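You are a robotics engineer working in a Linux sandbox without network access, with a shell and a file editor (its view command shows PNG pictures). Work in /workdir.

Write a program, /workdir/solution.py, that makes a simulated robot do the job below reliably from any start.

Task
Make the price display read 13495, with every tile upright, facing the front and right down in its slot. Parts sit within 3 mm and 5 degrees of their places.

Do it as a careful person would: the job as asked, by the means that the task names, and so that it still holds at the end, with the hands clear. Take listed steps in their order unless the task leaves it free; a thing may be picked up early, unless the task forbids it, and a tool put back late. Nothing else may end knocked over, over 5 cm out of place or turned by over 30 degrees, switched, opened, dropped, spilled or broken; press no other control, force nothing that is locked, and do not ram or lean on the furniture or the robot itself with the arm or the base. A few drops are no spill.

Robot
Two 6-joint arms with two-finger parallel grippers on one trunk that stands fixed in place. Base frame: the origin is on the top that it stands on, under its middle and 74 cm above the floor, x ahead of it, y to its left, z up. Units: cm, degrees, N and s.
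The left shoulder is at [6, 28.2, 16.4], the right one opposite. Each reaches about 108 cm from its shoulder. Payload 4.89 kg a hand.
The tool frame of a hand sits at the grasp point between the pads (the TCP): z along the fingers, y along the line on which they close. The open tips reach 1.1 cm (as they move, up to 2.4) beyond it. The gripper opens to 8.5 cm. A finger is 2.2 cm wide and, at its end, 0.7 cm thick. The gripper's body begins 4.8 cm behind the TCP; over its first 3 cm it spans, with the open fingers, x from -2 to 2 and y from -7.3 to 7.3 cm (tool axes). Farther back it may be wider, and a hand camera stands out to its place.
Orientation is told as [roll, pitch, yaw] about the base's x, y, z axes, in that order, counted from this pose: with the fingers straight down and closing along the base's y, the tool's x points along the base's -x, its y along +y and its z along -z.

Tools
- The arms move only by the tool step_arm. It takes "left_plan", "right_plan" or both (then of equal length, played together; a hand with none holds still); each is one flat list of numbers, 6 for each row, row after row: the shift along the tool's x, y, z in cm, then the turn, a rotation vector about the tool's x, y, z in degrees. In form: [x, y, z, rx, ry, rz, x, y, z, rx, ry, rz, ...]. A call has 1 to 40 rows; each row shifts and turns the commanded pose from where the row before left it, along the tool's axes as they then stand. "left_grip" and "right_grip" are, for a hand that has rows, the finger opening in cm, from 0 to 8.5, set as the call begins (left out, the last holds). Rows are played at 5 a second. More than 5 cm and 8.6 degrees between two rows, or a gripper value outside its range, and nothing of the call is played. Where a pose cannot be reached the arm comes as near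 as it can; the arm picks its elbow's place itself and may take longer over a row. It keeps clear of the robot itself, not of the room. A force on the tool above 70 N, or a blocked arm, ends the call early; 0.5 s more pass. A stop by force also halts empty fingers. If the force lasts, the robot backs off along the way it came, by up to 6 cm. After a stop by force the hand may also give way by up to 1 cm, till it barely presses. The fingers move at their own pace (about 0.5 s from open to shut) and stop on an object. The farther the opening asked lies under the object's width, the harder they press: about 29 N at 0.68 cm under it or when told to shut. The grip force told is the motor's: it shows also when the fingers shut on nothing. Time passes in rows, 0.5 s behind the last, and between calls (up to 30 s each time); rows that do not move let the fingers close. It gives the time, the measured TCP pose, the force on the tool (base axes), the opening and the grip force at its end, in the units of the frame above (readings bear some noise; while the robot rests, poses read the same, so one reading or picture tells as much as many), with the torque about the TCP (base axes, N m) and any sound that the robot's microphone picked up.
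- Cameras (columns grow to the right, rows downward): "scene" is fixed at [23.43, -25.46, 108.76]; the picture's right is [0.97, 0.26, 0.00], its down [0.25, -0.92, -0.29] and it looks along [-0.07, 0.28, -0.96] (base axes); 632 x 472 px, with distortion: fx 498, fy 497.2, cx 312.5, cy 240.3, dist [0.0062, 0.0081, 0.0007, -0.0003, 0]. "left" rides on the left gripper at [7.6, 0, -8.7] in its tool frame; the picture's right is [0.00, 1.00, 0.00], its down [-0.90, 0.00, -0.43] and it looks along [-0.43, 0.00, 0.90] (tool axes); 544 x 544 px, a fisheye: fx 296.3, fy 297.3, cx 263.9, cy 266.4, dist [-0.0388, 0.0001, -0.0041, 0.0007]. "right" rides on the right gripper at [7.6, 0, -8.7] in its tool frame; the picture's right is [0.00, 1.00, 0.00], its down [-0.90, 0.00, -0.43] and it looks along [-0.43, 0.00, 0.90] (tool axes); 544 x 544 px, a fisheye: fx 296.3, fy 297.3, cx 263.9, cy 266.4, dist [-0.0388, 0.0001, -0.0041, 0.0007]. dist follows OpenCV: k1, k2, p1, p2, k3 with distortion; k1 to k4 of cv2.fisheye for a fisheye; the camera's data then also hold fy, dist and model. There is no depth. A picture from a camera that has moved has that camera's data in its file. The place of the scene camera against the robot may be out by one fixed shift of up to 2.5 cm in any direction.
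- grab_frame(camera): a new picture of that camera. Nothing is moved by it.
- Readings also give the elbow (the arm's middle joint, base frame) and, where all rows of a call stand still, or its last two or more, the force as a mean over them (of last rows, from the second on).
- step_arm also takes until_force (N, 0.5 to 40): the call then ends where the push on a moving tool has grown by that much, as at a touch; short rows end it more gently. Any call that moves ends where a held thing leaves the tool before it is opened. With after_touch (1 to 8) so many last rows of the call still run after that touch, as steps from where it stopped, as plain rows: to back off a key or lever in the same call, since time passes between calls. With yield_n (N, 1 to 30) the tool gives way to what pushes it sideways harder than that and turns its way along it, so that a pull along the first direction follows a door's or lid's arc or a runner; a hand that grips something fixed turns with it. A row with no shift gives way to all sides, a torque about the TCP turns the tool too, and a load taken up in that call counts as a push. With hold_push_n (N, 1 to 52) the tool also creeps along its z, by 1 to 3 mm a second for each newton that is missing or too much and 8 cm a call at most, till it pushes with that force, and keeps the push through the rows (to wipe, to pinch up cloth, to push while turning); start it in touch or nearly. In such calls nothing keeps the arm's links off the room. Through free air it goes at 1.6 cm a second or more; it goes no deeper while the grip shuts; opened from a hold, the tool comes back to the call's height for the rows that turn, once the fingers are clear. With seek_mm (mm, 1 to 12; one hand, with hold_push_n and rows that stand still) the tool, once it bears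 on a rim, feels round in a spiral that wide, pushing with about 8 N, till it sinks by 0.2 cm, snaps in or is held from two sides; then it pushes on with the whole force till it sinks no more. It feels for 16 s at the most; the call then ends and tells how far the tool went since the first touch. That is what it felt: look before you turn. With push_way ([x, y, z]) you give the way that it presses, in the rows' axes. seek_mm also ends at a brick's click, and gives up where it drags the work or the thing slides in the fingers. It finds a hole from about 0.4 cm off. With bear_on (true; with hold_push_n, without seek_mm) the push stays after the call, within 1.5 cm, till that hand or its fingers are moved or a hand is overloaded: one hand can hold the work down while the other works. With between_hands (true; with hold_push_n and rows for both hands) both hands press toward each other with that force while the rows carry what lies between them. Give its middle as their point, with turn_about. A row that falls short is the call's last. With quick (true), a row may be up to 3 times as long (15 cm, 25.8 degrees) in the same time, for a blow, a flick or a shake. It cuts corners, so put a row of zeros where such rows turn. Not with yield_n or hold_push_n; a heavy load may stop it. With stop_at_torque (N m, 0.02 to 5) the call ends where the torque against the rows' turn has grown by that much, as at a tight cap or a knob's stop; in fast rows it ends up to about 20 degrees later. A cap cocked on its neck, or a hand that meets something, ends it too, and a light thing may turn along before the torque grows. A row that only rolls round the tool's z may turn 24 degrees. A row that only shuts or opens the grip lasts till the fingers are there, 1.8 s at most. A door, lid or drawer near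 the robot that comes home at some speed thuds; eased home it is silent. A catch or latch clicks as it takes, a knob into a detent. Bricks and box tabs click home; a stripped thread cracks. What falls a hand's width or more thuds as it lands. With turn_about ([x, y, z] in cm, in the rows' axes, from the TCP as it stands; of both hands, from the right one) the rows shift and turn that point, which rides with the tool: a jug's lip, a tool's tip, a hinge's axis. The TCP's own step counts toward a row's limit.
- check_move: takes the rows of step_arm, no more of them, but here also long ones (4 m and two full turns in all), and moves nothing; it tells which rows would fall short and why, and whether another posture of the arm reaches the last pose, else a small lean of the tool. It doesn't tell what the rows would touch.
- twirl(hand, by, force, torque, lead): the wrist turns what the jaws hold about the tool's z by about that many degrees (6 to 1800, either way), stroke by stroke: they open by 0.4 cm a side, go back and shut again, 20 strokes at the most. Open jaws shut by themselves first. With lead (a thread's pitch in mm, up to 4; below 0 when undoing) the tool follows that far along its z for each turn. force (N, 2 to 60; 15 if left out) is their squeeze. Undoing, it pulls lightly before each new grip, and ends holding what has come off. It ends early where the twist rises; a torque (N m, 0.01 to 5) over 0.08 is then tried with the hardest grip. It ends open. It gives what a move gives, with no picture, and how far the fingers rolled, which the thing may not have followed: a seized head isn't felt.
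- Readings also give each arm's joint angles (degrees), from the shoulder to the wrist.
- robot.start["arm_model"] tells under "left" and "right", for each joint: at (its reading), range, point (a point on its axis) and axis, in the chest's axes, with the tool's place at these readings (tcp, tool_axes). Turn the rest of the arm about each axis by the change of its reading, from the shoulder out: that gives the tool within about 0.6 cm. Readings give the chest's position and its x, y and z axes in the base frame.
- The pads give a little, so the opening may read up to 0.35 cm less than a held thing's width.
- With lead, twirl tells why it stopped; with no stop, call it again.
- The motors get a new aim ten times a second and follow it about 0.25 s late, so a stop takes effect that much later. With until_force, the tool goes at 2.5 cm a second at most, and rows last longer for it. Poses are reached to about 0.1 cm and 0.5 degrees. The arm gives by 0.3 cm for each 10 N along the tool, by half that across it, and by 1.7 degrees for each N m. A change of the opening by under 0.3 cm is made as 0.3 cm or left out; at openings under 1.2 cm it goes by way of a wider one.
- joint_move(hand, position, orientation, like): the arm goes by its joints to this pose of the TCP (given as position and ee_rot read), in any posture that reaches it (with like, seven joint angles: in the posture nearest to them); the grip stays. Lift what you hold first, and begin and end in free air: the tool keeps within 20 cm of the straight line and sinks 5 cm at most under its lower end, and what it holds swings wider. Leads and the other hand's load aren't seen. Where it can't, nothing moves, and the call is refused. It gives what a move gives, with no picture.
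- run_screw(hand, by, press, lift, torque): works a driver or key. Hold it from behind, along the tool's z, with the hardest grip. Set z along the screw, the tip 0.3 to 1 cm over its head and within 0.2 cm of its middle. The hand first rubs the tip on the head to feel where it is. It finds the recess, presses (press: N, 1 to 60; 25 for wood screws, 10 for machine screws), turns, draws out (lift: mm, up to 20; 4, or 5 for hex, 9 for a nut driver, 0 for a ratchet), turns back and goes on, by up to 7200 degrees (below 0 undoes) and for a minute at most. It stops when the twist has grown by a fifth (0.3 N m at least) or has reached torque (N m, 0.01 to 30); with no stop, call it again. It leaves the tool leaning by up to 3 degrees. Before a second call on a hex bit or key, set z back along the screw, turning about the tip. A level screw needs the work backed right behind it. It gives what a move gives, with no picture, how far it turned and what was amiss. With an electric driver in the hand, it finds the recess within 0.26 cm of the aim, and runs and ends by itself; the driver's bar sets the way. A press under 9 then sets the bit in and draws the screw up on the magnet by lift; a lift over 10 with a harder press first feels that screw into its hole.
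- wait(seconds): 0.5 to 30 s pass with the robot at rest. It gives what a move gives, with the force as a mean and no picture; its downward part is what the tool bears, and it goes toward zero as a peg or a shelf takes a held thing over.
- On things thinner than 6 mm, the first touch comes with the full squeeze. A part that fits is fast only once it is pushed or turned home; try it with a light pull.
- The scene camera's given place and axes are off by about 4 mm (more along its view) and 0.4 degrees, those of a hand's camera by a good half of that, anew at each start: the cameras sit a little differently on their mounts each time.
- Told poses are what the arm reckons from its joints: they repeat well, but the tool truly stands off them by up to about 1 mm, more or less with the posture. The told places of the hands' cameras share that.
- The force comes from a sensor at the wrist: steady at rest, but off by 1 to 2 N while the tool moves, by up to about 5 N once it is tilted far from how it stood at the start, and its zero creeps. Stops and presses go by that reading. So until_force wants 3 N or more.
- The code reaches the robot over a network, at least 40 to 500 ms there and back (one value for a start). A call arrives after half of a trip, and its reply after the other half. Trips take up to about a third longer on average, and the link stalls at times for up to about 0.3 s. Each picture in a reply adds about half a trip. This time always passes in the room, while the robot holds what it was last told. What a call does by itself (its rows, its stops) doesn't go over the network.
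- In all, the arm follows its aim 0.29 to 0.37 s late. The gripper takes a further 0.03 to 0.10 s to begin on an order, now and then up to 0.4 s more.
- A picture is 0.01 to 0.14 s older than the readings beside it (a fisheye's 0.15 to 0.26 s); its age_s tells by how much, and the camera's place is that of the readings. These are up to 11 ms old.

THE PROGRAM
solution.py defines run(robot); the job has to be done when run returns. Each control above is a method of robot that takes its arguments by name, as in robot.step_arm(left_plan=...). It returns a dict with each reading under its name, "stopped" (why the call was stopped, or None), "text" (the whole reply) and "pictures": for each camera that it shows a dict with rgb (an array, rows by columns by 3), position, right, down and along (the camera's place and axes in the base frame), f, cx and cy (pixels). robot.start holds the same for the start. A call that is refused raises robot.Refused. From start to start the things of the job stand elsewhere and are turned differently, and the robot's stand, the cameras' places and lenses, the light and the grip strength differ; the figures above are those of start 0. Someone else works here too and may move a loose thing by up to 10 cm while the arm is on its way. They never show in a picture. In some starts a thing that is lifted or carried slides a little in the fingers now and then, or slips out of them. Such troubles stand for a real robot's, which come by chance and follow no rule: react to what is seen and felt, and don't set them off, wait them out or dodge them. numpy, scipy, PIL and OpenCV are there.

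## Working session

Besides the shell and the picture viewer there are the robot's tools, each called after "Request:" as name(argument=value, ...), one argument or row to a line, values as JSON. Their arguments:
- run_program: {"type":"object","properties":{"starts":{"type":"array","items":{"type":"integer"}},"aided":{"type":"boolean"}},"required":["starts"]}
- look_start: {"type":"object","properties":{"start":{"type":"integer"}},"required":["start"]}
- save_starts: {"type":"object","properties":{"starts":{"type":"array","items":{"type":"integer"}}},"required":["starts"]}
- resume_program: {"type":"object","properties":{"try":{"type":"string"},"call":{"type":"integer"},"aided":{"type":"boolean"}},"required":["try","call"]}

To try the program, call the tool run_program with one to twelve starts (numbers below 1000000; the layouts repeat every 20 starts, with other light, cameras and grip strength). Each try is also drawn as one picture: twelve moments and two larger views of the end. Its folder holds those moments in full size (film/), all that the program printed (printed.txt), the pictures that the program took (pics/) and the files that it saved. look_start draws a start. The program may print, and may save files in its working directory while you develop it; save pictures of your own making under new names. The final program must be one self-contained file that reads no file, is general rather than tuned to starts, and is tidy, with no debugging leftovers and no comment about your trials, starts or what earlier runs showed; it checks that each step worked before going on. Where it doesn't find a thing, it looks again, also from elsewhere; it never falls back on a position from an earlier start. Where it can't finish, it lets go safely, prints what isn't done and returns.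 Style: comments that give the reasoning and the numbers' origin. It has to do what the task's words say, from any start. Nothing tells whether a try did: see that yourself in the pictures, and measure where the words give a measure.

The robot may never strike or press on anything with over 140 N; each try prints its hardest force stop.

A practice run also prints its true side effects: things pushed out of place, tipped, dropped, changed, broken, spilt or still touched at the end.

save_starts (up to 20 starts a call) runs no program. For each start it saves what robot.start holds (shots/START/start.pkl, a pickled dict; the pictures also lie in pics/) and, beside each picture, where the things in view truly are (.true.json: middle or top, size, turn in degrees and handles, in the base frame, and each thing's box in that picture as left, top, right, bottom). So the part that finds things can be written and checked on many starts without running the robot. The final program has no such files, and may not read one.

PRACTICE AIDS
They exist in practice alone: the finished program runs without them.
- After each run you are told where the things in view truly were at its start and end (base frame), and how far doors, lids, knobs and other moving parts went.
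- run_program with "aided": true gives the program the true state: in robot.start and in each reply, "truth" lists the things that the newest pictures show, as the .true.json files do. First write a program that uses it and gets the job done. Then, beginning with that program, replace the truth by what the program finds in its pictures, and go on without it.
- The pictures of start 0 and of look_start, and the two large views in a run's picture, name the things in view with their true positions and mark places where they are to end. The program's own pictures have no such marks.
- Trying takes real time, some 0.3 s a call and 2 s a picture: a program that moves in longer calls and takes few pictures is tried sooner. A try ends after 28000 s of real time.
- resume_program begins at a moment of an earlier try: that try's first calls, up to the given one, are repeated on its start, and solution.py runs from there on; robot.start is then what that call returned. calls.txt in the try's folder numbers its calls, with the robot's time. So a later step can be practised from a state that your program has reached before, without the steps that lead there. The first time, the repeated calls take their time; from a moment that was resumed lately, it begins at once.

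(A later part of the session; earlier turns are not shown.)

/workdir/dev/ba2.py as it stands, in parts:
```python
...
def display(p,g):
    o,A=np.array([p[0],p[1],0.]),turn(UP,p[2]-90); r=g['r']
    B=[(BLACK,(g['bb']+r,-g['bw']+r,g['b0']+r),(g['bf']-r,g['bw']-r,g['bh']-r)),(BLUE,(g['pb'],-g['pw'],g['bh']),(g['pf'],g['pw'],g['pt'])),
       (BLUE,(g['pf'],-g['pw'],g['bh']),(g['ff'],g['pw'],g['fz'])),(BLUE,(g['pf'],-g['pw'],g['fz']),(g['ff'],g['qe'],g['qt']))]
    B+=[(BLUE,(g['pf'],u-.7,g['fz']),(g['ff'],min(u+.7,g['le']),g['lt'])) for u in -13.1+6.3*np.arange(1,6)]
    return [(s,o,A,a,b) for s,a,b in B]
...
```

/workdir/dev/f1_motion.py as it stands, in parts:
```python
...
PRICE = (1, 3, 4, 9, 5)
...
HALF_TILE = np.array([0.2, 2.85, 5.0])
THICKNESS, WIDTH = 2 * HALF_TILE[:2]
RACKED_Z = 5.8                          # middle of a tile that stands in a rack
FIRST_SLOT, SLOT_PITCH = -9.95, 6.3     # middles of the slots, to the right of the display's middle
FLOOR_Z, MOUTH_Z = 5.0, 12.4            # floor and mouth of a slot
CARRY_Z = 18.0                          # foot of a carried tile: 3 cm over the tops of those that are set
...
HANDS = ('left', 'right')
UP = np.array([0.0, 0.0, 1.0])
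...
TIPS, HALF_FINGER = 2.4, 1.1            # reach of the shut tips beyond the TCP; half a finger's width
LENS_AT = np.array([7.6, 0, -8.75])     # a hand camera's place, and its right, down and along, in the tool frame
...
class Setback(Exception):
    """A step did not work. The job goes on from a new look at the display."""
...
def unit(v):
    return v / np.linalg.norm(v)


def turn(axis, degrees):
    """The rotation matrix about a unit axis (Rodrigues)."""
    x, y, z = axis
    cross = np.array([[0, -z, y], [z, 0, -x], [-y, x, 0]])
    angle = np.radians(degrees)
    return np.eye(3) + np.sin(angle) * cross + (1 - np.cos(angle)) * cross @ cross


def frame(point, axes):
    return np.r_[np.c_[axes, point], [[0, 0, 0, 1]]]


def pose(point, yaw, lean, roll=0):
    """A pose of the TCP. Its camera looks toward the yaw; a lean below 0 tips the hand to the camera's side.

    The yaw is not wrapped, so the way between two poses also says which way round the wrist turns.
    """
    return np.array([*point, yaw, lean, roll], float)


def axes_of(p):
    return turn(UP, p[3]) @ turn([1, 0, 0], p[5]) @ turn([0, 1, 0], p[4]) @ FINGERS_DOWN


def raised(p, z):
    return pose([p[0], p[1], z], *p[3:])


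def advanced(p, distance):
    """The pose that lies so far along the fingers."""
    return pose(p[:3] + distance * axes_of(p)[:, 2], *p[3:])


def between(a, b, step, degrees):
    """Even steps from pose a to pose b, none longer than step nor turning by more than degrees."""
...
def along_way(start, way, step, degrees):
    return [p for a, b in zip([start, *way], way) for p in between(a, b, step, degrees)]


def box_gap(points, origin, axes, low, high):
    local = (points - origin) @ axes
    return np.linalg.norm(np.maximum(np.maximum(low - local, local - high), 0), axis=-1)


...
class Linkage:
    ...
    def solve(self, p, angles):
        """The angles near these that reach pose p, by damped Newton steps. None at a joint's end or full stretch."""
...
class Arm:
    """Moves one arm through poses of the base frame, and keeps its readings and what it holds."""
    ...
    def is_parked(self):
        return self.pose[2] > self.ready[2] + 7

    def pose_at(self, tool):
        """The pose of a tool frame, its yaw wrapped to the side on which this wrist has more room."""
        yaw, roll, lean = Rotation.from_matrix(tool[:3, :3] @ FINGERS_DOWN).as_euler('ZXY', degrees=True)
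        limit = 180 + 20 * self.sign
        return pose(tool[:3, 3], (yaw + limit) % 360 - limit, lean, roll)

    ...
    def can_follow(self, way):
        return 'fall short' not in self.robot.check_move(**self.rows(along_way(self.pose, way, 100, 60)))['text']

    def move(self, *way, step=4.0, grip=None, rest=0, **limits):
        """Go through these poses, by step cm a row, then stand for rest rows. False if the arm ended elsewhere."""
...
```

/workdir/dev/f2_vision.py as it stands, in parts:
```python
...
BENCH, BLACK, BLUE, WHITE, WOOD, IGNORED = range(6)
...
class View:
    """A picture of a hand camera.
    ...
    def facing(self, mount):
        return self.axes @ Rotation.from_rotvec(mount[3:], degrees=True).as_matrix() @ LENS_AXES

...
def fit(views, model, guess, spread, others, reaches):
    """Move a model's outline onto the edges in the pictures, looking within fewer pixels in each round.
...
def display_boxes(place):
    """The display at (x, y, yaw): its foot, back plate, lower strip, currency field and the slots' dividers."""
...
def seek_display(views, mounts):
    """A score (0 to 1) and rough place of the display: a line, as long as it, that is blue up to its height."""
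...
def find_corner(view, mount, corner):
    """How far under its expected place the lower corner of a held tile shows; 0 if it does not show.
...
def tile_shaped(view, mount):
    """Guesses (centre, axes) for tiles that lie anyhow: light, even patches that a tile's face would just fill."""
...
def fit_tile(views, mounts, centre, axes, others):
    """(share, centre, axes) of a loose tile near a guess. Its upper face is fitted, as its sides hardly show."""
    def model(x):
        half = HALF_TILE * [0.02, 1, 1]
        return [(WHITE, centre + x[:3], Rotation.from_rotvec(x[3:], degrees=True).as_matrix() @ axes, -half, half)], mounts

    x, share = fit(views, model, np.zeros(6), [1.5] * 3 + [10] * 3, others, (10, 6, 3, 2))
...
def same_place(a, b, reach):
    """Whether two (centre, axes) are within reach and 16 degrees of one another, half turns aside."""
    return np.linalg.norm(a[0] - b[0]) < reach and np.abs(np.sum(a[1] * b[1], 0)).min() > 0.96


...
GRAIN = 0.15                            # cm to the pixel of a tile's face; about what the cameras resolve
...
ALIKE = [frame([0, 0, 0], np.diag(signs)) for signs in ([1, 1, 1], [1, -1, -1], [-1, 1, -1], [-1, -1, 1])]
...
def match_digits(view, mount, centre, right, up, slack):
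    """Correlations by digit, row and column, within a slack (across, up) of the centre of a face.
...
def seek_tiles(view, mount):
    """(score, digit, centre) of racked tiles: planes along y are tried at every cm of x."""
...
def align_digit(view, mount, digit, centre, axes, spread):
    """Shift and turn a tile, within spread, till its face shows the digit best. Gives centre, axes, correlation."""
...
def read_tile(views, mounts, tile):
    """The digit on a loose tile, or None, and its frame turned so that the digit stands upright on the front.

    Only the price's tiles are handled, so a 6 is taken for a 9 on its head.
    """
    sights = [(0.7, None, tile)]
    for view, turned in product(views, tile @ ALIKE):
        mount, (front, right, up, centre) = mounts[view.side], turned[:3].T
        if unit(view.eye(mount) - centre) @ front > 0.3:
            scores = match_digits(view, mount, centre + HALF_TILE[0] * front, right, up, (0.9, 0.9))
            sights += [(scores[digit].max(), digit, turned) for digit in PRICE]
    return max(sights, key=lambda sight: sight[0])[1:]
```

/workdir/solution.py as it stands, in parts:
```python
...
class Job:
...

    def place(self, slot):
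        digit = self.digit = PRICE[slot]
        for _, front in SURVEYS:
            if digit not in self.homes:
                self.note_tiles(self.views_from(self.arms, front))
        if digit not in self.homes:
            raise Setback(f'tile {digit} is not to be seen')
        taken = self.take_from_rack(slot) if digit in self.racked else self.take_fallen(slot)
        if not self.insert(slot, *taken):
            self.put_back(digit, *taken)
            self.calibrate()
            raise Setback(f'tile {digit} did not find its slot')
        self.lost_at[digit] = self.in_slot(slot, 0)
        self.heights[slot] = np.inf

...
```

```bash
cd /workdir && python - <<'E'
p='dev/f2_vision.py'; s=open(p).read()
s=s.replace("    Only the price's tiles are handled, so a 6 is taken for a 9 on its head.\n","    The price has no 6, so what looks like one is a 9 on its head.\n")
s=s.replace("for digit in PRICE]\n    return max(sights","for digit in range(10) if digit != 6]\n    return max(sights")
s=s.replace("""        half = HALF_TILE * [0.02, 1, 1]
        return [(WHITE, centre + x[:3], Rotation.from_rotvec(x[3:], degrees=True).as_matrix() @ axes, -half, half)], mounts
""","""        half, rotation = HALF_TILE * [0.02, 1, 1], Rotation.from_rotvec(x[3:], degrees=True).as_matrix()
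        return [(WHITE, centre + x[:3], rotation @ axes, -half, half)], mounts
""")
open(p,'w').write(s)
E
cat > dev/f3_job.py <<'E'
# ---------------------------------------------------------------------------------------------------- grasps

# The tips reach so far down a tile's faces. It may then slide by 2 cm and still be held, and when the tips are just
# over a slot's mouth, its foot is within 1 cm of the floor, to which it sinks by its own weight.
BITE = 3.3
# Ways to hold a tile by its top: the camera to either side of it, the hand upright or leaning where room is short.
HOLDS = [(flip, lean) for lean in (0, -15, -30) for flip in (0, -180)]


def tips_height(lean):
    """Of the TCP over the lowest corner of the shut tips."""
    return TIPS * np.cos(np.radians(lean)) + HALF_FINGER * abs(np.sin(np.radians(lean)))


def tip_reach(opening):
    """The fingers swing on arcs: their tips reach 2.4 cm beyond the TCP when shut and 1.1 cm when open."""
    return TIPS - 1.3 * (opening / 8.5) ** 2.7


def top_grasp(centre, axes, hold):
    """The pose that holds an upright tile by its top, with the pads (2 cm beyond the TCP) on its middle line."""
    flip, lean = hold
    yaw = np.degrees(np.arctan2(axes[1, 1], axes[0, 1])) + flip
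    to_camera = -turn(UP, yaw)[:, 0]
    tilt = axes[:, 2] @ to_camera
    lean += np.degrees(np.arcsin(tilt))
    tips = centre + (HALF_TILE[2] - BITE) * (tilt * to_camera + UP)
    return pose(tips + tips_height(lean) * UP - 2.0 * np.sin(np.radians(lean)) * to_camera, yaw, lean)


def top_frame(hold):
    """The tool's frame in the tile's for a hold."""
    grasp = top_grasp(np.zeros(3), np.eye(3), hold)
    return frame(grasp[:3], axes_of(grasp))


def hold_of(held, holds):
    """Which of these holds a tile is in, to within 6 degrees; None if in none."""
    matching = (hold for hold in holds if np.allclose(held[:3, :3] @ top_frame(hold)[:3, :3], np.eye(3), atol=0.1))
    return next(matching, None)


def foot_of(held):
    """The middle of a held tile's lower edge, in the tool's frame. Shut pads keep it in their middle plane."""
    return (held @ [0, 0, -HALF_TILE[2], 1])[:3] * [1, 0, 1]


# The faces, gripped 2 cm deep at the middle of a long edge.
SIDE_GRASP = frame([0, HALF_TILE[1] - 2 + TIPS, 0], np.array([[0, 0, 1], [-1, 0, 0], [0, -1, 0]]).T)


def loose_grasps():
    """(merit, the tool's frame in the tile's, width between the pads) for a tile that lies anyhow.

    By the faces is best, as it is firm. A tile that lies flat can only be taken across its long edges; that holds
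    better the nearer it is to the middle, the deeper and the less slanted.
    """
    grasps = [(1 + 0.005 * hold[1], top_frame(hold), THICKNESS) for hold in HOLDS] + [(0.3, SIDE_GRASP, THICKNESS)]
    for slant, along, depth in product(range(-60, 61, 15), (-3, -1.5, 0, 1.5, 3), (0.1, 0.7)):
        axes = turn([0, 1, 0], slant - 90)
        tips = np.array([HALF_FINGER * abs(np.sin(np.radians(slant))) - depth, 0, along])
        merit = 0.3 * depth - 0.006 * abs(slant) - 0.04 * abs(along)
        grasps.append((merit, frame(tips - tip_reach(WIDTH) * axes[:, 2], axes), WIDTH))
    return [(merit, turned @ tool, width) for merit, tool, width in grasps for turned in ALIKE]


def hand_balls(opening):
    """The hand as rows of (x, y, z, radius) in the tool's frame: body, camera, tapering fingers and their links."""
    balls = [(0, y, -6.3, 2.0) for y in (-2, 0, 2)] + [(0, 0, z, 4.2) for z in range(-11, -30, -3)]
    balls += [(7.6, 0, -9.7, 2.8), (5, 0, -11.5, 2.8)]
    joint = np.array([opening / 2 + 2.4, tip_reach(opening) - 4.9])
    knuckle = np.array([5.4 + 0.08 * opening, -6.1 - 0.28 * opening])
    for x, y in product((-1, 0, 1), (-1, 1)):
        for back in (0.35, 0.9, 1.6, 2.4, 3.3, 4.3, 5.4, 6.6):
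            radius = 0.3 + 0.19 * back
            aside = max(HALF_FINGER - radius, 0.4)
            balls.append((x * aside, y * (opening / 2 + radius), tip_reach(opening) - back, radius))
        balls += [(0.8 * x, y * out, z, 0.8) for out, z in np.linspace(joint, knuckle, 5)]
    return np.array(balls)


# ---------------------------------------------------------------------------------------------------- the workplace

# Pairs of poses (x, y, z, yaw, lean; mirrored for the right arm) that show the whole bench, from above and from the
# front. The later pairs serve if the first shows too little.
SURVEYS = [((34, 8, 42, -90, 0), (52, 14, 32, -168, -25)), ((38, 14, 48, -70, 0), (58, 6, 40, -172, -20)),
           ((30, 4, 44, -110, 0), (48, 10, 34, -168, -20))]
# Two rings of views (heading, distance, height, lean) round a spot: a steep one for a tile that lies, and a low
# one for a tile that stands on an edge.
LOOKOUTS = [[(-90, 8, 28, 0), (0, 4, 28, 0), (90, 8, 28, 0), (165, 10, 28, -10)],
            [(-135, 14, 23, -20), (-45, 12, 23, -15), (45, 12, 23, -15), (135, 14, 23, -20)]]


class Workplace:
    """What is known of the things on the bench, how to see them, and how to move the arms among them.

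    One arm works at a time while the other is parked, except when they meet to pass a tile on.
    """

    def __init__(self, robot):
        self.robot = robot
        self.arms = [Arm(robot, side) for side in HANDS]
        self.active = self.arms[0]
        self.mounts = {side: np.zeros(6) for side in HANDS}
        self.display = None     # x, y and yaw of its right
        self.homes = {}         # by digit, where each tile stood in the racks
        self.racked = set()     # the digits that still stand there
        self.heights = {}       # by slot, how far over its floor the right tile stands

    def other(self, arm):
        return self.arms[arm is self.arms[0]]

    def display_axes(self):
        return turn(UP, self.display[2] - 90)

    def on_display(self, front, right, up):
        return np.array([*self.display[:2], 0]) + self.display_axes() @ [front, right, up]

    def in_slot(self, slot, z, front=0.0, right=0.0):
        return self.on_display(HALF_TILE[0] + front, FIRST_SLOT + SLOT_PITCH * slot + right, z)

    def racks(self):
        """x and y of the middle of the row of racks."""
        homes = np.array(list(self.homes.values()))
        return homes[:, 0].mean(), (homes[:, 1].min() + homes[:, 1].max()) / 2

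    def standing(self):
        """(centre, axes) of the tiles in the racks and in the display."""
        return ([(self.homes[digit], np.eye(3)) for digit in self.racked]
                + [(self.in_slot(slot, FLOOR_Z + HALF_TILE[2]), self.display_axes()) for slot in self.heights])

    def scenery(self, margin=0.0):
        """The boxes of those tiles and of the racks, which are 4.5 wide, 2.65 high and end 5.3 beyond a tile."""
        half = np.array([2.25, 5.3, 2.65]) + margin
        boxes = [(WOOD, np.array([self.racks()[0], y, 0]), np.eye(3), -half, half) for _, y, _ in self.homes.values()]
        return boxes + [(WHITE, *tile, -HALF_TILE - margin, HALF_TILE + margin) for tile in self.standing()]

    def clutter(self):
        return [(IGNORED, *box[1:]) for box in self.scenery(0.5)]

    def obstacles(self):
        return self.scenery() + display_boxes(self.display)

    def clearance(self, arm, way, idle_joints=None, from_ready=False):
        """The least room along a way, beyond the margins below, and the joint angles at its end."""
        body, idle = arm.linkage, self.other(arm).linkage
        idle_balls = idle.balls(self.other(arm).parked_joints if idle_joints is None else idle_joints)
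        hand, shoulder = body.link >= 4, body.link <= 1
        start, joints = (arm.ready, arm.ready_joints) if from_ready else (arm.pose, arm.joints)
        least = np.inf
        for p in along_way(start, way, 8, 30):
            joints = body.solve(p, joints)
            if joints is None:
                return -np.inf, None
            balls, radius = body.balls(joints), body.radius
            # The robot halts about 4 cm short of itself. The scene camera's pole, 2.5 cm in radius, is behind the
            # trunk's middle.
            gaps = [cdist(balls[hand], balls[shoulder]) - radius[hand, None] - radius[shoulder] - 4.0,
                    cdist(balls, idle_balls) - radius[:, None] - idle.radius - 4.5,
                    np.linalg.norm(balls[:, :2] - [-3, 0], axis=1) - radius - 5.0]
            if self.display is not None:
                gap = box_gap(balls, self.on_display(0, 0, 0), self.display_axes(), [-0.8, -19.2, 0], [0.8, 19.2, 15])
                gaps.append((gap - radius - 1.0)[body.link < 5])
            if len(self.homes) >= len(PRICE):
                # The wall's duct is 65.5 cm behind the racks, and the bench ends 70 cm to the left of their middle.
                x, y = self.racks()
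                gaps += [balls[:, 0] - radius - (x - 65.5) - 2.0, (y + 70 - balls[:, 1] - radius)[body.link > 1]]
            least = min(least, *(gap.min() for gap in gaps))
        return least, joints

    @staticmethod
    def ways(arm, goal):
        """Ways to a goal: straight, high over the things, and by a place far ahead where the wrist can turn."""
        start = [arm.ready] if arm.is_parked() else []
        here, ahead = (start or [arm.pose])[0], [54, 14 * arm.sign, 36]
        over = [raised(here, max(here[2], 32)), raised(goal, max(goal[2], 32))]
        return [[*start, *by, goal] for by in ([], over, [pose(ahead, here[3], 0), pose(ahead, goal[3], 0)])]

    def route(self, arm, goal, *onward, idle_joints=None):
        """(room, joint angles, way): the first way to the goal that has room to spare, else the roomiest."""
        best = (-np.inf, None, [goal])
        for way in self.ways(arm, goal):
            best = max(best, (*self.clearance(arm, [*way, *onward], idle_joints), way), key=lambda rated: rated[0])
            if best[0] > 1.5:
                break
        return best

    def park(self, arm):
        if not arm.is_parked():
            arm.move(*self.route(arm, arm.ready, idle_joints=self.other(arm).joints)[2], arm.parked)

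    def travel(self, arm, goal, least=-1, grip=None):
        """Park the other arm and go to the goal, unless less room than least is left of the margins."""
        room, _, way = self.route(arm, goal)
        if room < least:
            return False
        self.park(self.other(arm))
        self.active = arm
        return arm.move(*way, rest=2, grip=grip)     # the rest lets a picture, up to 0.26 s old, show the goal

    def look(self, arm):
        picture = self.robot.grab_frame(camera=arm.side)['pictures'][arm.side]
        return View(arm.side, picture, arm.point, arm.axes, arm.opening)

    def survey(self, arms, *places):
        return [self.look(arm) for arm, (x, y, z, yaw, lean) in product(arms, places)
                if self.travel(arm, pose([x, y * arm.sign, z], yaw * arm.sign, lean))]

    def view_display(self, arm, front, right, up, yaw, lean):
        """A list with one view from there, or from farther off where room is short; empty if there is none."""
        yaw = np.clip(self.display[2] - 90 + yaw * arm.sign, -172, 172)
        for farther in (0, 4, 8, 14):
            place = self.on_display(front + farther, right * arm.sign, up + farther / 2)
            if self.travel(arm, pose(place, yaw, lean), least=0.5):
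                return [self.look(arm)]
        return []

    def note_tiles(self, views):
        """Enter the tiles that these views show from the front and that are not yet known."""
        sights = [sight for view in views if view.facing(self.mounts[view.side])[0, 2] < -0.5
                  for sight in seek_tiles(view, self.mounts[view.side])]
        for _, digit, centre in sorted(sights, key=lambda sight: -sight[0]):
            if digit not in self.homes and all(np.linalg.norm(centre - home) > 4 for home in self.homes.values()):
                self.homes[digit] = centre
                self.racked.add(digit)

    def refit_display(self, views, spread=0.5, reaches=(5, 2, 2), least=0.45):
        """Follow the display, which is loose. In its right place, two thirds or more of its outline are found."""
        place, share = fit(views, lambda x: (display_boxes(x), self.mounts), self.display,
                           [spread, spread, 2 * spread], self.clutter(), reaches)
        if share > least:
            self.display = place
        return share > least

    def find_display(self, arms):
        """Search the whole bench for the display. Gives the views that it took."""
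        views = []
        for places in SURVEYS:
            views += self.survey(arms, *places)
            if not self.homes:
                self.note_tiles(views)
            score, place = seek_display(views, self.mounts) if len(views) > 1 else (0, None)
            if score > 0.2:
                self.display = place
                # From so far off, and perhaps with the mounts still unknown, less of the outline agrees.
                if self.refit_display(views, 3, (8, 4, 4), 0.25):
                    return views
        raise Setback('the display is not to be seen')

    def calibrate(self):
        """Fit the display's place and both mounts to views from all round it.

        A slot forgives about 2 mm, and the cameras sit off their told places by as much.
        """
        def model(x):
            return display_boxes(x), dict(zip(HANDS, x[3:].reshape(2, 6)))

        views = self.find_display(self.arms)
        around = (8, 0, 21, -170, -10), (6, -4, 21, -90, 0), (8, 0, 23, 0, 0), (6, 4, 21, 90, 0)
        for arm, place in product(self.arms[::-1], around):
            views += self.view_display(arm, *place)
        x, share = fit(views, model, np.r_[self.display, np.zeros(12)], [1, 1, 2] + [0.25] * 12, self.clutter(),
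                       (8, 4, 2, 2))
        if share < 0.6:
            raise Setback('the pictures of the display do not agree')
        self.display, self.mounts = x[:3], model(x)[1]

    def face_display(self):
        """A view of the display's whole front. If it is not where it was, it is searched for anew."""
        arm = self.active
        for _ in range(3):
            views = self.view_display(arm, 20, 0, 24, -170, -40)
            if views and self.refit_display(views, 1, (8, 4, 2, 2)):
                return views[0]
            arm = self.other(arm)
            self.find_display([arm])
        raise Setback('the display cannot be read')

    def read_display(self):
        """Note the slots that show their digit, upright and to the front, and how high each tile stands."""
        view, heights = self.face_display(), {}
        mount, axes = self.mounts[view.side], self.display_axes()
        for slot, digit in enumerate(PRICE):
            # From a tile that is down to one that only just stands in the slot's mouth.
            middle = self.in_slot(slot, FLOOR_Z + HALF_TILE[2] + 3.3)
            scores = match_digits(view, mount, middle + HALF_TILE[0] * axes[:, 0], axes[:, 1], UP, (0.45, 4.2))
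            best, row, _ = np.unravel_index(scores.argmax(), scores.shape)
            if best == digit and scores.max() > 0.65:
                middle += GRAIN * (scores.shape[1] // 2 - row) * UP
                middle, _, _ = align_digit(view, mount, digit, middle, axes, [0.02, 0.3, 0.5, 1, 1, 0.5])
                heights[slot] = middle[2] - HALF_TILE[2] - FLOOR_Z
        self.heights = heights

    def inspect(self, arm, digit):
        """Centre and axes of a racked tile from close by; it may lean a little in its rack."""
        view, mount, centre = self.look(arm), self.mounts[arm.side], self.homes[digit]
        scores = match_digits(view, mount, centre, np.array([0, 1, 0]), UP, (1.8, 3.6))
        best, row, column = np.unravel_index(scores.argmax(), scores.shape)
        eye = view.eye(mount)
        ray = centre + GRAIN * np.array([0, column - scores.shape[2] // 2, scores.shape[1] // 2 - row]) - eye
        centre = eye + ray * (RACKED_Z - eye[2]) / ray[2] - [HALF_TILE[0], 0, 0]
        centre, axes, score = align_digit(view, mount, digit, centre, np.eye(3), [1, 1, 0.02, 2, 1.5, 1])
        # A tile that is askew in its own plane is not down in the rack, so its height is not known.
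        if best != digit or score < 0.85 or abs(axes[1, 2]) > np.radians(4):
            self.racked.discard(digit)
            raise Setback(f'tile {digit} does not stand in its rack')
        return centre, axes

    def seek_loose(self, digit, spot):
        """The frame of a tile that lies about, and whether its digit showed. It is looked for first near the spot."""
        (x, y), known, views = self.racks(), self.standing(), []
        for centre in ([x - 3, spot[1]], [x - 3, y + 20], [x - 3, y - 20], [self.display[0] - 6, spot[1]]):
            guesses = []
            # A fit may rest on one view and be its mirror image, so a doubtful one waits for the second ring.
            for ring, least in zip(LOOKOUTS, (0.8, 0.6)):
                new = [view for lookout in ring for view in self.view_spot(centre, *lookout)]
                views = (views + new)[-8:]
                guesses += [guess for view in new for guess in tile_shaped(view, self.mounts[view.side])]
                tried, fits = list(known), []
                for guess in guesses:
                    if not any(same_place(guess, place, 1.0) for place in tried):
                        tried.append(guess)
                        fits.append(fit_tile(views, self.mounts, *guess, self.obstacles()))
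                for share, *place in sorted(fits, key=lambda found: -found[0]):
                    if share > least and not any(same_place(place, tile, 2.0) for tile in known):
                        read, tile = read_tile(views, self.mounts, frame(*place))
                        if read in (digit, None):
                            return tile, read is not None
        raise Setback(f'tile {digit} is not to be seen')

    def view_spot(self, centre, heading, distance, height, lean):
        """A list with one view of a spot by either hand, its fingers opened out of the way; empty if there is none."""
        place = [*centre, height] - distance * turn(UP, heading)[:, 0]
        for arm in (self.active, self.other(self.active)):
            if self.travel(arm, pose(place, heading if heading < 150 else -heading * arm.sign, lean), 0.5, grip=8.5):
                return [self.look(arm)]
        return []


# ---------------------------------------------------------------------------------------------------- the job

# Offsets (front, right) at which a slot is tried: twice where it is seen, then round it by its tolerance.
SEARCH = [(0, 0), (0, 0), (0, -0.2), (0, 0.2), (0.2, 0), (-0.2, 0), (0, -0.4), (0, 0.4), (0.2, -0.25), (-0.2, 0.25),
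          (0.2, 0.25), (-0.2, -0.25), (0, -0.7), (0, 0.7)]
TOUCH = 5       # N: clear of the force sensor's noise, and too little to push the light display far
TRIES = 12      # for each slot; getting back one fallen tile can take four


class Job(Workplace):
    def __init__(self, robot):
        super().__init__(robot)
        self.last_seen = None       # where the tile that is being worked on last was

    # ---- holding a tile

    def close_on(self, arm, tile, width, retreat):
        """Grip a tile (a frame) that is so wide between the pads. The opening tells whether that worked."""
        arm.move(arm.pose, grip=max(width - 1, 0), rest=2)
        if abs(arm.opening - width) > 0.2 + 0.03 * width:
            arm.move(arm.pose, arm.pose, retreat, step=1.0, grip=width + 1.6)
            raise Setback('the fingers did not close on the tile')
        arm.held, arm.width, self.active = np.linalg.inv(arm.tool) @ tile, width, arm
        arm.held[1, 3] *= width == THICKNESS and abs(arm.held[1, 0]) < 0.5

    def carry(self, arm, *way, **options):
        """Move with a tile, and make sure that it is still there."""
        arrived = arm.move(*way, **options)
        self.last_seen = arm.point
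        if arm.opening < arm.width - 0.2 - 0.05 * arm.width:
            self.let_go(arm)
            raise Setback('the tile slipped out of the fingers')
        return arrived

    @staticmethod
    def let_go(arm):
        arm.held = None
        arm.move(arm.pose, grip=arm.width + 1.6, rest=2)
        arm.move(raised(arm.pose, max(arm.pose[2], 22)), step=1.5)

    def lay_down(self, arm):
        """Set a tile on the free strip of bench before the racks, so that it tips over along that strip."""
        x, y = self.racks()
        high = CARRY_Z + 2 * HALF_TILE[2]
        arm.move(raised(arm.pose, max(arm.pose[2], high)), step=2.0)
        if self.travel(arm, pose([x + 8, y, high], 0 if arm.width == THICKNESS else -90 * arm.sign, 0)):
            arm.move(raised(arm.pose, 14))
            arm.move(raised(arm.pose, 1.5), step=0.5, until_force=TOUCH)
        self.last_seen = arm.point
        self.let_go(arm)

    # ---- from the rack to the slot

    def holding_pose(self, foot, place, hold):
        """The pose that has the tile upright, parallel to the display and with its foot at the place."""
        p = pose(place, self.display[2] + hold[0], hold[1])
        return pose(place - axes_of(p) @ foot, *p[3:])

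    @staticmethod
    def lower_corner(foot, point, axes):
        """The corner of a held tile's foot that is on the camera's side."""
        return point + axes @ foot + HALF_TILE[1] * unit(axes[:, 0] * [1, 1, 0])

    def showing_pose(self, foot, slot, hold):
        """A pose before the slot in which the camera sees that white corner against the display's black foot."""
        p, right = self.holding_pose(foot, self.in_slot(slot, CARRY_Z, front=2.8), hold), self.display_axes()[:, 1]
        eye, corner = p[:3] + axes_of(p) @ LENS_AT, self.lower_corner(foot, p[:3], axes_of(p))
        ground = (eye + (corner - eye) * (eye[2] - 1.4) / (eye[2] - corner[2]) - self.on_display(0, 0, 0)) @ right
        return pose(p[:3] + (np.clip(ground, -13, 13) - ground) * right, *p[3:])

    def delivery(self, slot, hold):
        """The poses that take a tile into a slot."""
        foot = foot_of(np.linalg.inv(top_frame(hold)))
        over = self.holding_pose(foot, self.in_slot(slot, CARRY_Z), hold)
        return [self.showing_pose(foot, slot, hold), over, raised(over, MOUTH_Z + TIPS)]

    def plan(self, slot):
        """The arm, hold and pose for a close look by which a racked tile gets to its slot with the most room."""
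        centre, options = self.homes[PRICE[slot]], []
        for arm, hold in product(self.arms, HOLDS):
            grasp, delivery = top_grasp(centre, np.eye(3), hold), self.delivery(slot, hold)
            lookout = pose([centre[0] + 9, centre[1], 20], *grasp[3:])
            way = [raised(grasp, 16), grasp, raised(grasp, delivery[0][2]), *delivery]
            room = self.clearance(arm, self.ways(arm, lookout)[-1] + way)[0]
            # With 2 cm to spare, an upright hand counts first, then the nearer arm.
            merit = min(room, 2) + 0.02 * hold[1] + 0.001 * room - 0.002 * np.linalg.norm(centre - arm.linkage.point[0])
            options.append((merit, room, arm, hold, lookout, way))
        for _, room, arm, hold, lookout, way in sorted(options, key=lambda option: -option[0]):
            if room > -1:
                self.park(self.other(arm))
                if arm.can_follow(self.route(arm, lookout)[2] + way):
                    return arm, hold, lookout
        raise Setback(f'no arm has room to bring tile {PRICE[slot]} to its slot')

    def take_from_rack(self, slot):
        digit = PRICE[slot]
        arm, hold, lookout = self.plan(slot)
        if not self.travel(arm, lookout, grip=3.0):
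            raise Setback('the arm did not get to the rack')
        centre, axes = self.inspect(arm, digit)
        # The pads stand a leaning tile up about its seat in the rack, 4.1 cm under its middle.
        self.homes[digit] = centre - [4.1 * axes[0, 2], 0, 0]
        if abs(axes[1, 2]) < np.radians(1.5):       # so little is the picture's error: the rack's floor is level
            axes = turn(UP, np.degrees(np.arctan2(-axes[0, 1], axes[1, 1])))
        grasp = top_grasp(self.homes[digit], axes, hold)
        if not (arm.move(raised(grasp, 16)) and arm.move(grasp, step=0.6, until_force=8)):
            arm.move(raised(arm.pose, 20))
            raise Setback('the fingers met something on their way to the tile')
        self.close_on(arm, frame(centre, axes), THICKNESS, raised(grasp, 20))
        self.carry(arm, raised(arm.pose, arm.pose[2] + 2.5), step=1.0)      # gently, till it is out of the rack
        return arm, hold

    def sight_foot(self, arm, slot, hold, height_known):
        """Go to the showing pose and correct the held tile's place, for it may have slid. Gives the view."""
        show = self.showing_pose(foot_of(arm.held), slot, hold)
        self.carry(arm, raised(arm.pose, max(show[2], arm.pose[2])), show, step=3.0, rest=2)
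        self.racked.discard(PRICE[slot])    # only now: a tile that slips while it is lifted drops back into its rack
        view, mount = self.look(arm), self.mounts[arm.side]
        corner = self.lower_corner(foot_of(arm.held), arm.point, arm.axes)
        drop = find_corner(view, mount, corner)
        # The picture gives only a ray to the corner. A tile slides downward, unless a touch has told its height.
        ray = corner - drop * UP - view.eye(mount)
        arm.held[:3, 3] += drop * arm.axes.T @ (height_known * ray / ray[2] - UP)
        return view

    def insert(self, slot, arm, hold):
        """Lower a held tile into its slot and let go. False, with the tile still held, if the slot is not there."""
        def foot_at(z):
            return self.holding_pose(foot_of(arm.held), self.in_slot(slot, z, *offset), hold)

        for attempt, offset in enumerate(SEARCH):
            if attempt < 2:
                view = self.sight_foot(arm, slot, hold, height_known=attempt > 0)
                if not self.refit_display([view]):
                    break
                self.carry(arm, foot_at(CARRY_Z), foot_at(16.5), step=2.0)
            if self.carry(arm, foot_at(MOUTH_Z + 1.2), step=0.5, rest=2, until_force=TOUCH):
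                # A last look from nearly the pose of the entry takes out the arm's error in that posture.
                if not self.refit_display([view, self.look(arm)]):
                    break
                self.carry(arm, foot_at(MOUTH_Z + 0.8), rest=1)
                if self.carry(arm, foot_at(MOUTH_Z - 1.4), step=0.2, until_force=TOUCH):
                    lowest = raised(arm.pose, MOUTH_Z + 0.25 + tips_height(hold[1]))
                    self.carry(arm, lowest, step=0.4, until_force=TOUCH + 2)
                    self.let_go(arm)
                    return True
            # The foot rests on the slot's rim, which tells how far it is under the fingers.
            self.carry(arm, arm.pose, rest=2)
            arm.held[:3, 3] -= ((arm.point + arm.axes @ foot_of(arm.held))[2] - MOUTH_Z) * arm.axes.T @ UP
            self.carry(arm, raised(arm.pose, arm.pose[2] + 1.2))
        self.carry(arm, raised(arm.pose, foot_at(CARRY_Z)[2]), step=2.0)
        return False

    def press_home(self, slot):
        """Press a tile that stands proud down into its slot with the shut fingers."""
        top = self.in_slot(slot, FLOOR_Z + 2 * HALF_TILE[2] + TIPS)
        goals = [pose(top + (self.heights[slot] + 2) * UP, self.display[2] + flip, 0) for flip in (0, -180)]
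        arm, goal = max(product(self.arms, goals), key=lambda option: self.route(*option)[0])
        if not self.travel(arm, raised(goal, max(goal[2], 24)), grip=0):
            raise Setback('no arm reaches the tile that stands proud')
        arm.move(goal, step=2.0)
        arm.move(raised(goal, top[2] - 0.3), step=0.3, until_force=2 * TOUCH)
        arm.move(raised(goal, 24), step=1.5)

    # ---- a tile that has fallen

    def holds(self, arm, slot):
        """The holds in which this arm has room to put a tile into the slot, those with room to spare first."""
        rooms = {}
        for hold in HOLDS:
            delivery = self.delivery(slot, hold)
            rooms[hold] = self.clearance(arm, [raised(delivery[0], 36), *delivery], from_ready=True)[0]
        return sorted((hold for hold in HOLDS if rooms[hold] > -1), key=lambda hold: -min(rooms[hold], 1))

    @staticmethod
    def gap(points, obstacles):
        return np.min([box_gap(points, *box[1:]) for box in obstacles], axis=0)

    def hand_gap(self, tool, width, obstacles):
        """The hand's room in a grasp, and on the last 9 cm of its way there with 1.2 cm more opening."""
        gaps = []
        for opening, backs in ((width, [0]), (width + 1.2, [0, 1.5, 3.5, 6, 9])):
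            balls = hand_balls(opening)
            points = np.array([(balls[:, :3] - back * UP) @ tool[:3, :3].T + tool[:3, 3] for back in backs])
            # The tips may graze the bench.
            gaps.append((np.minimum(points[..., 2] + 0.15, self.gap(points, obstacles)) - balls[:, 3]).min())
        return min(gaps)

    def plan_pickup(self, slot, tile):
        """The arm, way (high, near, grasp, lifted) and width of the best grasp that has room; None if none has."""
        obstacles, holds, options = self.obstacles(), {arm: self.holds(arm, slot) for arm in self.arms}, []
        for merit, grasp, width in loose_grasps():
            tool = tile @ grasp
            # A hand that is flatter than 35 degrees has its wrist too near the bench.
            gap = self.hand_gap(tool, width, obstacles) if tool[2, 2] < -0.57 else 0
            for arm in self.arms if gap > 0.1 else ():
                direct = hold_of(np.linalg.inv(grasp), holds[arm]) is not None
                nearer = 0.001 * np.sign(arm.sign * tile[1, 3])
                options.append((merit + min(gap, 0.6) - 0.3 * tool[2, 2] + 0.5 * direct + nearer, arm, tool, width))
        for _, arm, tool, width in sorted(options, key=lambda option: -option[0]):
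            grasp = arm.pose_at(tool)
            way = [raised(advanced(grasp, -9), 24), advanced(grasp, -9), grasp, raised(grasp, 26)]
            room, _, approach = self.route(arm, *way)
            if room > 0:
                self.park(self.other(arm))
                if arm.can_follow(approach + way):
                    return arm, way, width
        return None

    def free_slides(self, tile, obstacles):
        """Straight slides, the shortest first, that bring a lying tile to where a finger fits in all round it."""
        grid = np.array([[0, y, z, 1] for y in np.linspace(-2.6, 2.6, 7) for z in np.linspace(-4.7, 4.7, 11)])
        face = (grid @ tile.T)[:, :3] + HALF_TILE[0] * UP
        for distance, heading in product((3, 6, 10, 15, 20, 26), range(0, 360, 15)):
            steps = np.linspace(0, distance, 2 * distance + 1)[:, None] * turn(UP, self.display[2] + heading)[:, 0]
            end = (face + steps[-1]) * [1, 1, 0]
            on_bench = np.all(np.abs(end[:, 0] - self.racks()[0] + 3) < 15)     # it ends 15 cm before the racks
            if on_bench and self.gap(end, obstacles).min() > 2.5:
                if self.gap(face + steps[2:, None], obstacles).min() > 0.1:
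                    yield steps

    def draw_clear(self, tile):
        """Draw a tile that lies too near something out into the open, under the shut fingertips."""
        obstacles = self.obstacles()
        for steps in self.free_slides(tile, obstacles) if abs(tile[2, 0]) > 0.7 else ():
            for lean, yaw, arm in product((0, -20), range(-180, 180, 45), self.arms):
                start = advanced(pose(tile[:3, 3] + 0.5 * UP, yaw * arm.sign, lean), -TIPS)
                end = pose(start[:3] + steps[-1], *start[3:])
                way = [raised(start, 24), raised(start, start[2] + 3), start, end, raised(end, 24)]
                roomy = all(self.hand_gap(frame(start[:3] + s, axes_of(start)), 0, obstacles) > 0.4 for s in steps[::3])
                if roomy and self.route(arm, *way)[0] > 0 and self.travel(arm, way[0], grip=0):
                    arm.move(way[1], step=2.0)
                    arm.move(raised(start, start[2] - 1.5), step=0.3, until_force=TOUCH)
                    arm.move(raised(end, arm.pose[2]), step=0.7, rest=2, hold_push_n=TOUCH)
                    self.last_seen = arm.point
                    arm.move(raised(arm.pose, 24), step=2.0)
                    return

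    def meet(self, arm, visit):
        """Hold the tile out over the bench, and bring the other hand to 8 cm short of a frame given in the tile's.

        Gives that hand's pose in the frame, or None if the hands have no room for it.
        """
        guest, relative = self.other(arm), arm.held @ visit
        if relative[2, 2] > 0.6:        # from nearly the same side
            return None
        self.park(guest)
        # The hands form a V, each on its own side; if they are in line, the holder's camera is on top.
        across, down = unit(UP - relative[:3, 2]), unit(UP + relative[:3, 2] - [0.05, 0, 0])
        for swing, ahead in product((0, 25, -25, 50, -50), (5, 12)):
            wanted = [turn(UP, swing) @ [0, -arm.sign, 0], -UP]
            axes = Rotation.align_vectors(wanted, [across, down], [100, 1])[0].as_matrix()
            tool = frame([self.racks()[0] + ahead, 0, 28] - axes @ arm.held[:3, 3], axes)
            goal = guest.pose_at(tool @ relative)
            room, joints, way = self.route(arm, arm.pose_at(tool))
            if room > 0:
                room, _, guest_way = self.route(guest, advanced(goal, -8), idle_joints=joints)
                if room > 0 and arm.can_follow(way) and self.carry(arm, *way, step=3.0, rest=2):
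                    if guest.can_follow(guest_way + [goal]) and guest.move(*guest_way, grip=3.0):
                        return goal
                    self.park(guest)
        return None

    def read_held(self, arm, digit):
        """Find a held tile's front and top with the other hand's camera."""
        guest = self.other(arm)
        visit = frame([6, 0, 9], np.diag([1, -1, -1]))      # the camera, 19 cm off, has the face between its fingers
        # The face that lay underneath is tried first.
        for turned in sorted(ALIKE, key=lambda turned: (arm.held @ turned)[2, :3] @ [-1, 0, 0.1]):
            goal = self.meet(arm, turned @ visit)
            if goal is not None and guest.move(goal, rest=2):
                read, tile = read_tile([self.look(guest)], self.mounts, arm.tool @ arm.held)
                guest.move(advanced(goal, -8))
                if read == digit:
                    arm.held = np.linalg.inv(arm.tool) @ tile
                    return
        raise Setback(f'the tile in the hand does not show a {digit}')

    def pass_on(self, arm, slot):
        """The other hand takes the tile: by the top if it can, else by the foot or side, which frees the top."""
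        guest = self.other(arm)
        visits = [top_frame(hold) for hold in self.holds(guest, slot)]
        visits += [turned @ top_frame(HOLDS[0]) for turned in ALIKE[1:3]] + [turned @ SIDE_GRASP for turned in ALIKE]
        for visit in visits:
            goal = self.meet(arm, visit)
            if goal is None:
                continue
            guest.move(advanced(goal, -4.5))
            self.carry(arm, arm.pose)
            if guest.move(goal, step=0.5, until_force=TOUCH + 1):
                self.close_on(guest, arm.tool @ arm.held, THICKNESS, advanced(goal, -8))
                arm.held = None
                arm.move(arm.pose, grip=arm.width + 1.6, rest=2)
                arm.move(advanced(arm.pose, -10), step=2.0)
                self.park(arm)
                return guest
            guest.move(advanced(goal, -8))
        raise Setback('the hands cannot pass the tile on')

    def bring(self, arm, slot):
        """Pass a held tile on till it is in a hold that suits its slot, and carry it there. Three passes suffice."""
        for _ in range(4):
            hold = hold_of(arm.held, self.holds(arm, slot))
            if hold is not None:
                self.park(self.other(arm))
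                self.carry(arm, *self.route(arm, self.showing_pose(foot_of(arm.held), slot, hold))[2], step=3.0)
                return arm, hold
            arm = self.pass_on(arm, slot)
        raise Setback(f'no arm has room to bring tile {PRICE[slot]} to its slot')

    def take_fallen(self, slot):
        digit = PRICE[slot]
        tile, read = self.seek_loose(digit, self.homes[digit] if self.last_seen is None else self.last_seen)
        self.last_seen, pickup = tile[:3, 3], self.plan_pickup(slot, tile)
        if pickup is None:
            self.draw_clear(tile)
            raise Setback(f'the fingers had no room beside tile {digit}')
        arm, (high, near, grasp, lifted), width = pickup
        if not (self.travel(arm, high, grip=width + 1.2) and arm.move(near, advanced(grasp, -5), step=2.0)):
            raise Setback('the arm did not get to the fallen tile')
        # An edge is only 4 mm high, so the tips feel for the bench under it.
        if not arm.move(advanced(grasp, 0.8 if width == WIDTH else 0), step=0.3, until_force=TOUCH):
            arm.move(advanced(arm.pose, -0.1), rest=1)
        self.close_on(arm, tile, width, near)
        self.carry(arm, raised(arm.pose, arm.pose[2] + 2.5), step=0.6)
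        self.carry(arm, raised(arm.pose, lifted[2]), step=2.0)
        if not read:
            self.read_held(arm, digit)
        return self.bring(arm, slot)

    # ---- all of it

    def place(self, slot):
        digit = PRICE[slot]
        for _, front in SURVEYS:
            if digit not in self.homes:
                self.note_tiles(self.survey(self.arms, front))
        if digit not in self.homes:
            raise Setback(f'tile {digit} is not to be seen')
        try:
            arm, hold = self.take_from_rack(slot) if digit in self.racked else self.take_fallen(slot)
            if not self.insert(slot, arm, hold):
                self.find_display([arm])        # someone may have moved it
                if not self.insert(slot, *self.bring(arm, slot)):
                    raise Setback(f'tile {digit} did not find its slot')
            self.heights[slot] = np.inf         # in the slot, but not yet seen to be down
        finally:
            for arm in self.arms:
                if arm.held is not None:
                    self.lay_down(arm)

    def undone(self):
        """The slots whose tile is not seen to be down. 2 mm of the 3 allowed leave one for the picture's error."""
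        return [slot for slot in range(len(PRICE)) if self.heights.get(slot, np.inf) > 0.2]

    def attempt(self, step, *arguments):
        try:
            step(*arguments)
            return True
        except (Setback, self.robot.Refused) as why:
            print('Setback:', why)
            return False

    def work(self):
        for arm in sorted(self.arms, key=lambda arm: arm.point[1] * arm.sign):      # the one nearer the middle first
            arm.move(arm.ready, arm.parked)
        if not any(self.attempt(self.calibrate) for _ in range(3)):
            return
        tries = [0] * len(PRICE)
        while self.attempt(self.read_display):
            slots = [slot for slot in self.undone() if tries[slot] < TRIES]
            if not slots:
                return
            slot = min(slots, key=lambda slot: tries[slot] // 4)    # a hard one waits for the others in between
            tries[slot] += 1
            self.attempt(self.press_home if slot in self.heights else self.place, slot)


def run(robot):
    job = Job(robot)
    job.work()
    for arm in job.arms:
        job.attempt(job.park, arm)
    missing = [PRICE[slot] for slot in job.undone()]
    print(f'Not done: the digits {missing} are not seen to be down in their slots.' if missing else 'Done.')
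E
python - <<'E'
p='/workdir/dev/f3_job.py'; s=open(p).read()
def rep(a,b):
    global s
    assert s.count(a)==1,(s.count(a),a)
    s=s.replace(a,b)
rep("        arm.held[1, 3] *= width == THICKNESS and abs(arm.held[1, 0]) < 0.5\n","        arm.held[1, 3] = 0      # the pads centre it\n")
rep("        self.last_seen = None       # where the tile that is being worked on last was\n","        self.digit = None       # the tile that is being worked on\n        self.last_seen = {}     # by digit, where to look for a tile first\n")
s=s.replace("self.last_seen = arm.point","self.last_seen[self.digit] = arm.point")
rep("""        tile, read = self.seek_loose(digit, self.homes[digit] if self.last_seen is None else self.last_seen)
        self.last_seen, pickup = tile[:3, 3], self.plan_pickup(slot, tile)
""","""        tile, read = self.seek_loose(digit, self.last_seen.get(digit, self.homes[digit]))
        self.last_seen[digit], pickup = tile[:3, 3], self.plan_pickup(slot, tile)
""")
rep("""    def place(self, slot):
        digit = PRICE[slot]
""","""    def place(self, slot):
        digit = self.digit = PRICE[slot]
""")
open(p,'w').write(s)
E
cat > dev/trace.py <<'E'


import pickle, sys
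def log(*a): print(*a, file=open('log.txt', 'a'))
np.set_printoptions(suppress=True, linewidth=200)
def _caller():
    f = sys._getframe(2)
    while f.f_code.co_name in ('carry', 'travel', '<listcomp>', '<genexpr>', '_w', 'view_display', 'survey'): f = f.f_back
    return f.f_code.co_name
def _wrap(owner, name, after):
    inner = owner[name] if isinstance(owner, dict) else getattr(owner, name)
    def _w(*a, **k):
        r = inner(*a, **k)
        after(r, _caller(), *a, **k)
        return r
    if isinstance(owner, dict): owner[name] = _w
    else: setattr(owner, name, _w)
_last = {}
_wrap(Arm, 'read', lambda r, c, arm, reply: _last.update(reply=reply))
def _moved(r, c, arm, *way, **k):
    q = _last['reply']
    log('move', arm.side, c, way[-1].round(2), '->', arm.point, q[arm.side + '_ee_rot'], 'F', q[arm.side + '_force'], 'op', arm.opening, 't', q['clock'], (q['stopped'] or '')[:40], 'MISS' if not r and not q['stopped'] else '', q.get('sound', ''))
    if c == 'insert' and not r and k.get('until_force') == TOUCH: log('BLOCKED')
    if c == 'draw_clear' and 'hold_push_n' in k: log('=== drag')
_wrap(Arm, 'move', _moved)
def _look(self, arm):
    r = self.robot.grab_frame(camera=arm.side)
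    tag = {'view_spot': 'lost', 'face_display': 'read', 'sight_foot': 'front', 'insert': 'hover', 'calibrate': 'cal', 'read_held': 'turn'}.get(sys._getframe(1).f_code.co_name) or (lambda: _caller())()
    pic = dict(r['pictures'][arm.side]); pic['rgb'] = cv2.imencode('.png', pic['rgb'])[1]
    pickle.dump(dict(tag=tag, side=arm.side, pic=pic, truth=r.get('truth'), point=arm.point, axes=arm.axes, pose=arm.pose, opening=arm.opening), open('shots.pkl', 'ab'))
    return View(arm.side, r['pictures'][arm.side], arm.point, arm.axes, arm.opening)
Workplace.look = _look
G = globals()
_wrap(G, 'fit', lambda r, c, v, m, g, *a: log('calibrated', r[0].round(2), round(r[1], 2), len(v)) if c == 'calibrate' else log('refit', (r[0] - g).round(2), r[0].round(2), 'share', round(r[1], 2)) if c == 'refit_display' else None)
_wrap(G, 'seek_display', lambda r, c, *a: log('seek', round(r[0], 2), r[1]))
_wrap(G, 'find_corner', lambda r, c, *a: log('drop', round(r, 2)))
_wrap(G, 'fit_tile', lambda r, c, *a: log('fitted', round(r[0], 2), r[1].round(1)) if r[0] > 0.6 else None)
_wrap(G, 'read_tile', lambda r, c, *a: log('read tile', r[0]))
_wrap(G, 'align_digit', lambda r, c, v, m, d, *a: log('inspect', d, round(r[2], 2), r[0].round(2), Rotation.from_matrix(r[1]).as_rotvec(degrees=True).round(1)) if c == 'inspect' else None)
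_wrap(Workplace, 'note_tiles', lambda r, c, j, v: log('tiles', {d: h.round(1).tolist() for d, h in j.homes.items()}))
_wrap(Workplace, 'read_display', lambda r, c, j: log('heights', {s: round(float(h), 2) for s, h in j.heights.items()}))
_wrap(Workplace, 'seek_loose', lambda r, c, j, d, s: log('found', d if r[1] else None, r[0][:3].T.round(2).tolist()))
_wrap(Job, 'plan', lambda r, c, j, s: log('=== plan', s, r[0].side, r[1]))
_wrap(Job, 'plan_pickup', lambda r, c, j, s, t: r and log('=== pickup', r[0].side, r[1][2].round(1), r[2]))
_wrap(Job, 'pass_on', lambda r, c, j, a, s: log('passed', r.side, r.held[:3].T.round(1).tolist()))
_wrap(Job, 'meet', lambda r, c, j, a, v: log('meet', c, None if r is None else r.round()))
_wrap(Job, 'insert', lambda r, c, *a: log('lowered' if r else 'NOT IN'))
_wrap(Job, 'lay_down', lambda r, c, *a: log('put back'))
_wrap(Job, 'press_home', lambda r, c, *a: log('pressed'))
def _setback(self, why):
    Exception.__init__(self, why); log('SETBACK', why)
Setback.__init__ = _setback
E
cat > dev/e_hook.py <<'E'

_sight = Job.sight_foot
def _dropping(self, arm, slot, hold, height_known):
    if not hasattr(self, 'dropped'):
        self.dropped, self.rng = set(), np.random.default_rng(int(abs(self.display[0]) * 1000) + SEED)
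        self.slots = self.rng.choice(5, COUNT, replace=False)
    if slot not in self.dropped and slot in self.slots and len(self.heights) == slot:
        self.dropped.add(slot)
        show = self.showing_pose(foot_of(arm.held), slot, hold); top = raised(arm.pose, show[2])
        way = between(arm.pose, top, 3, 8) + between(top, show, 3, 8)
        k = self.rng.integers(2, len(way) - 1)
        self.carry(arm, *way[:k], step=3.1)
        arm.move(*way[k:k + 3], step=3.1, grip=1.0, rest=1)
        log('DROP', PRICE[slot], arm.point, k, len(way))
        self.carry(arm, arm.pose, grip=0.0, rest=2)
    return _sight(self, arm, slot, hold, height_known)
Job.sight_foot = _dropping
SEED, COUNT, TRIES = 1, 2, 6
E
cat > dev/build.sh <<'E'
#!/bin/bash
cd /workdir; cat dev/f1_motion.py dev/f2_vision.py dev/f3_job.py "$@" > solution.py; python -c "import solution" && wc -l solution.py; rm -rf __pycache__
E
dev/build.sh; awk 'length>120{print FILENAME": "FNR}' solution.py; python -m pyflakes solution.py 2>&1 | head; dev/build.sh dev/trace.py
```

```text
1327 solution.py
python3.13: No module named pyflakes
1379 solution.py
```

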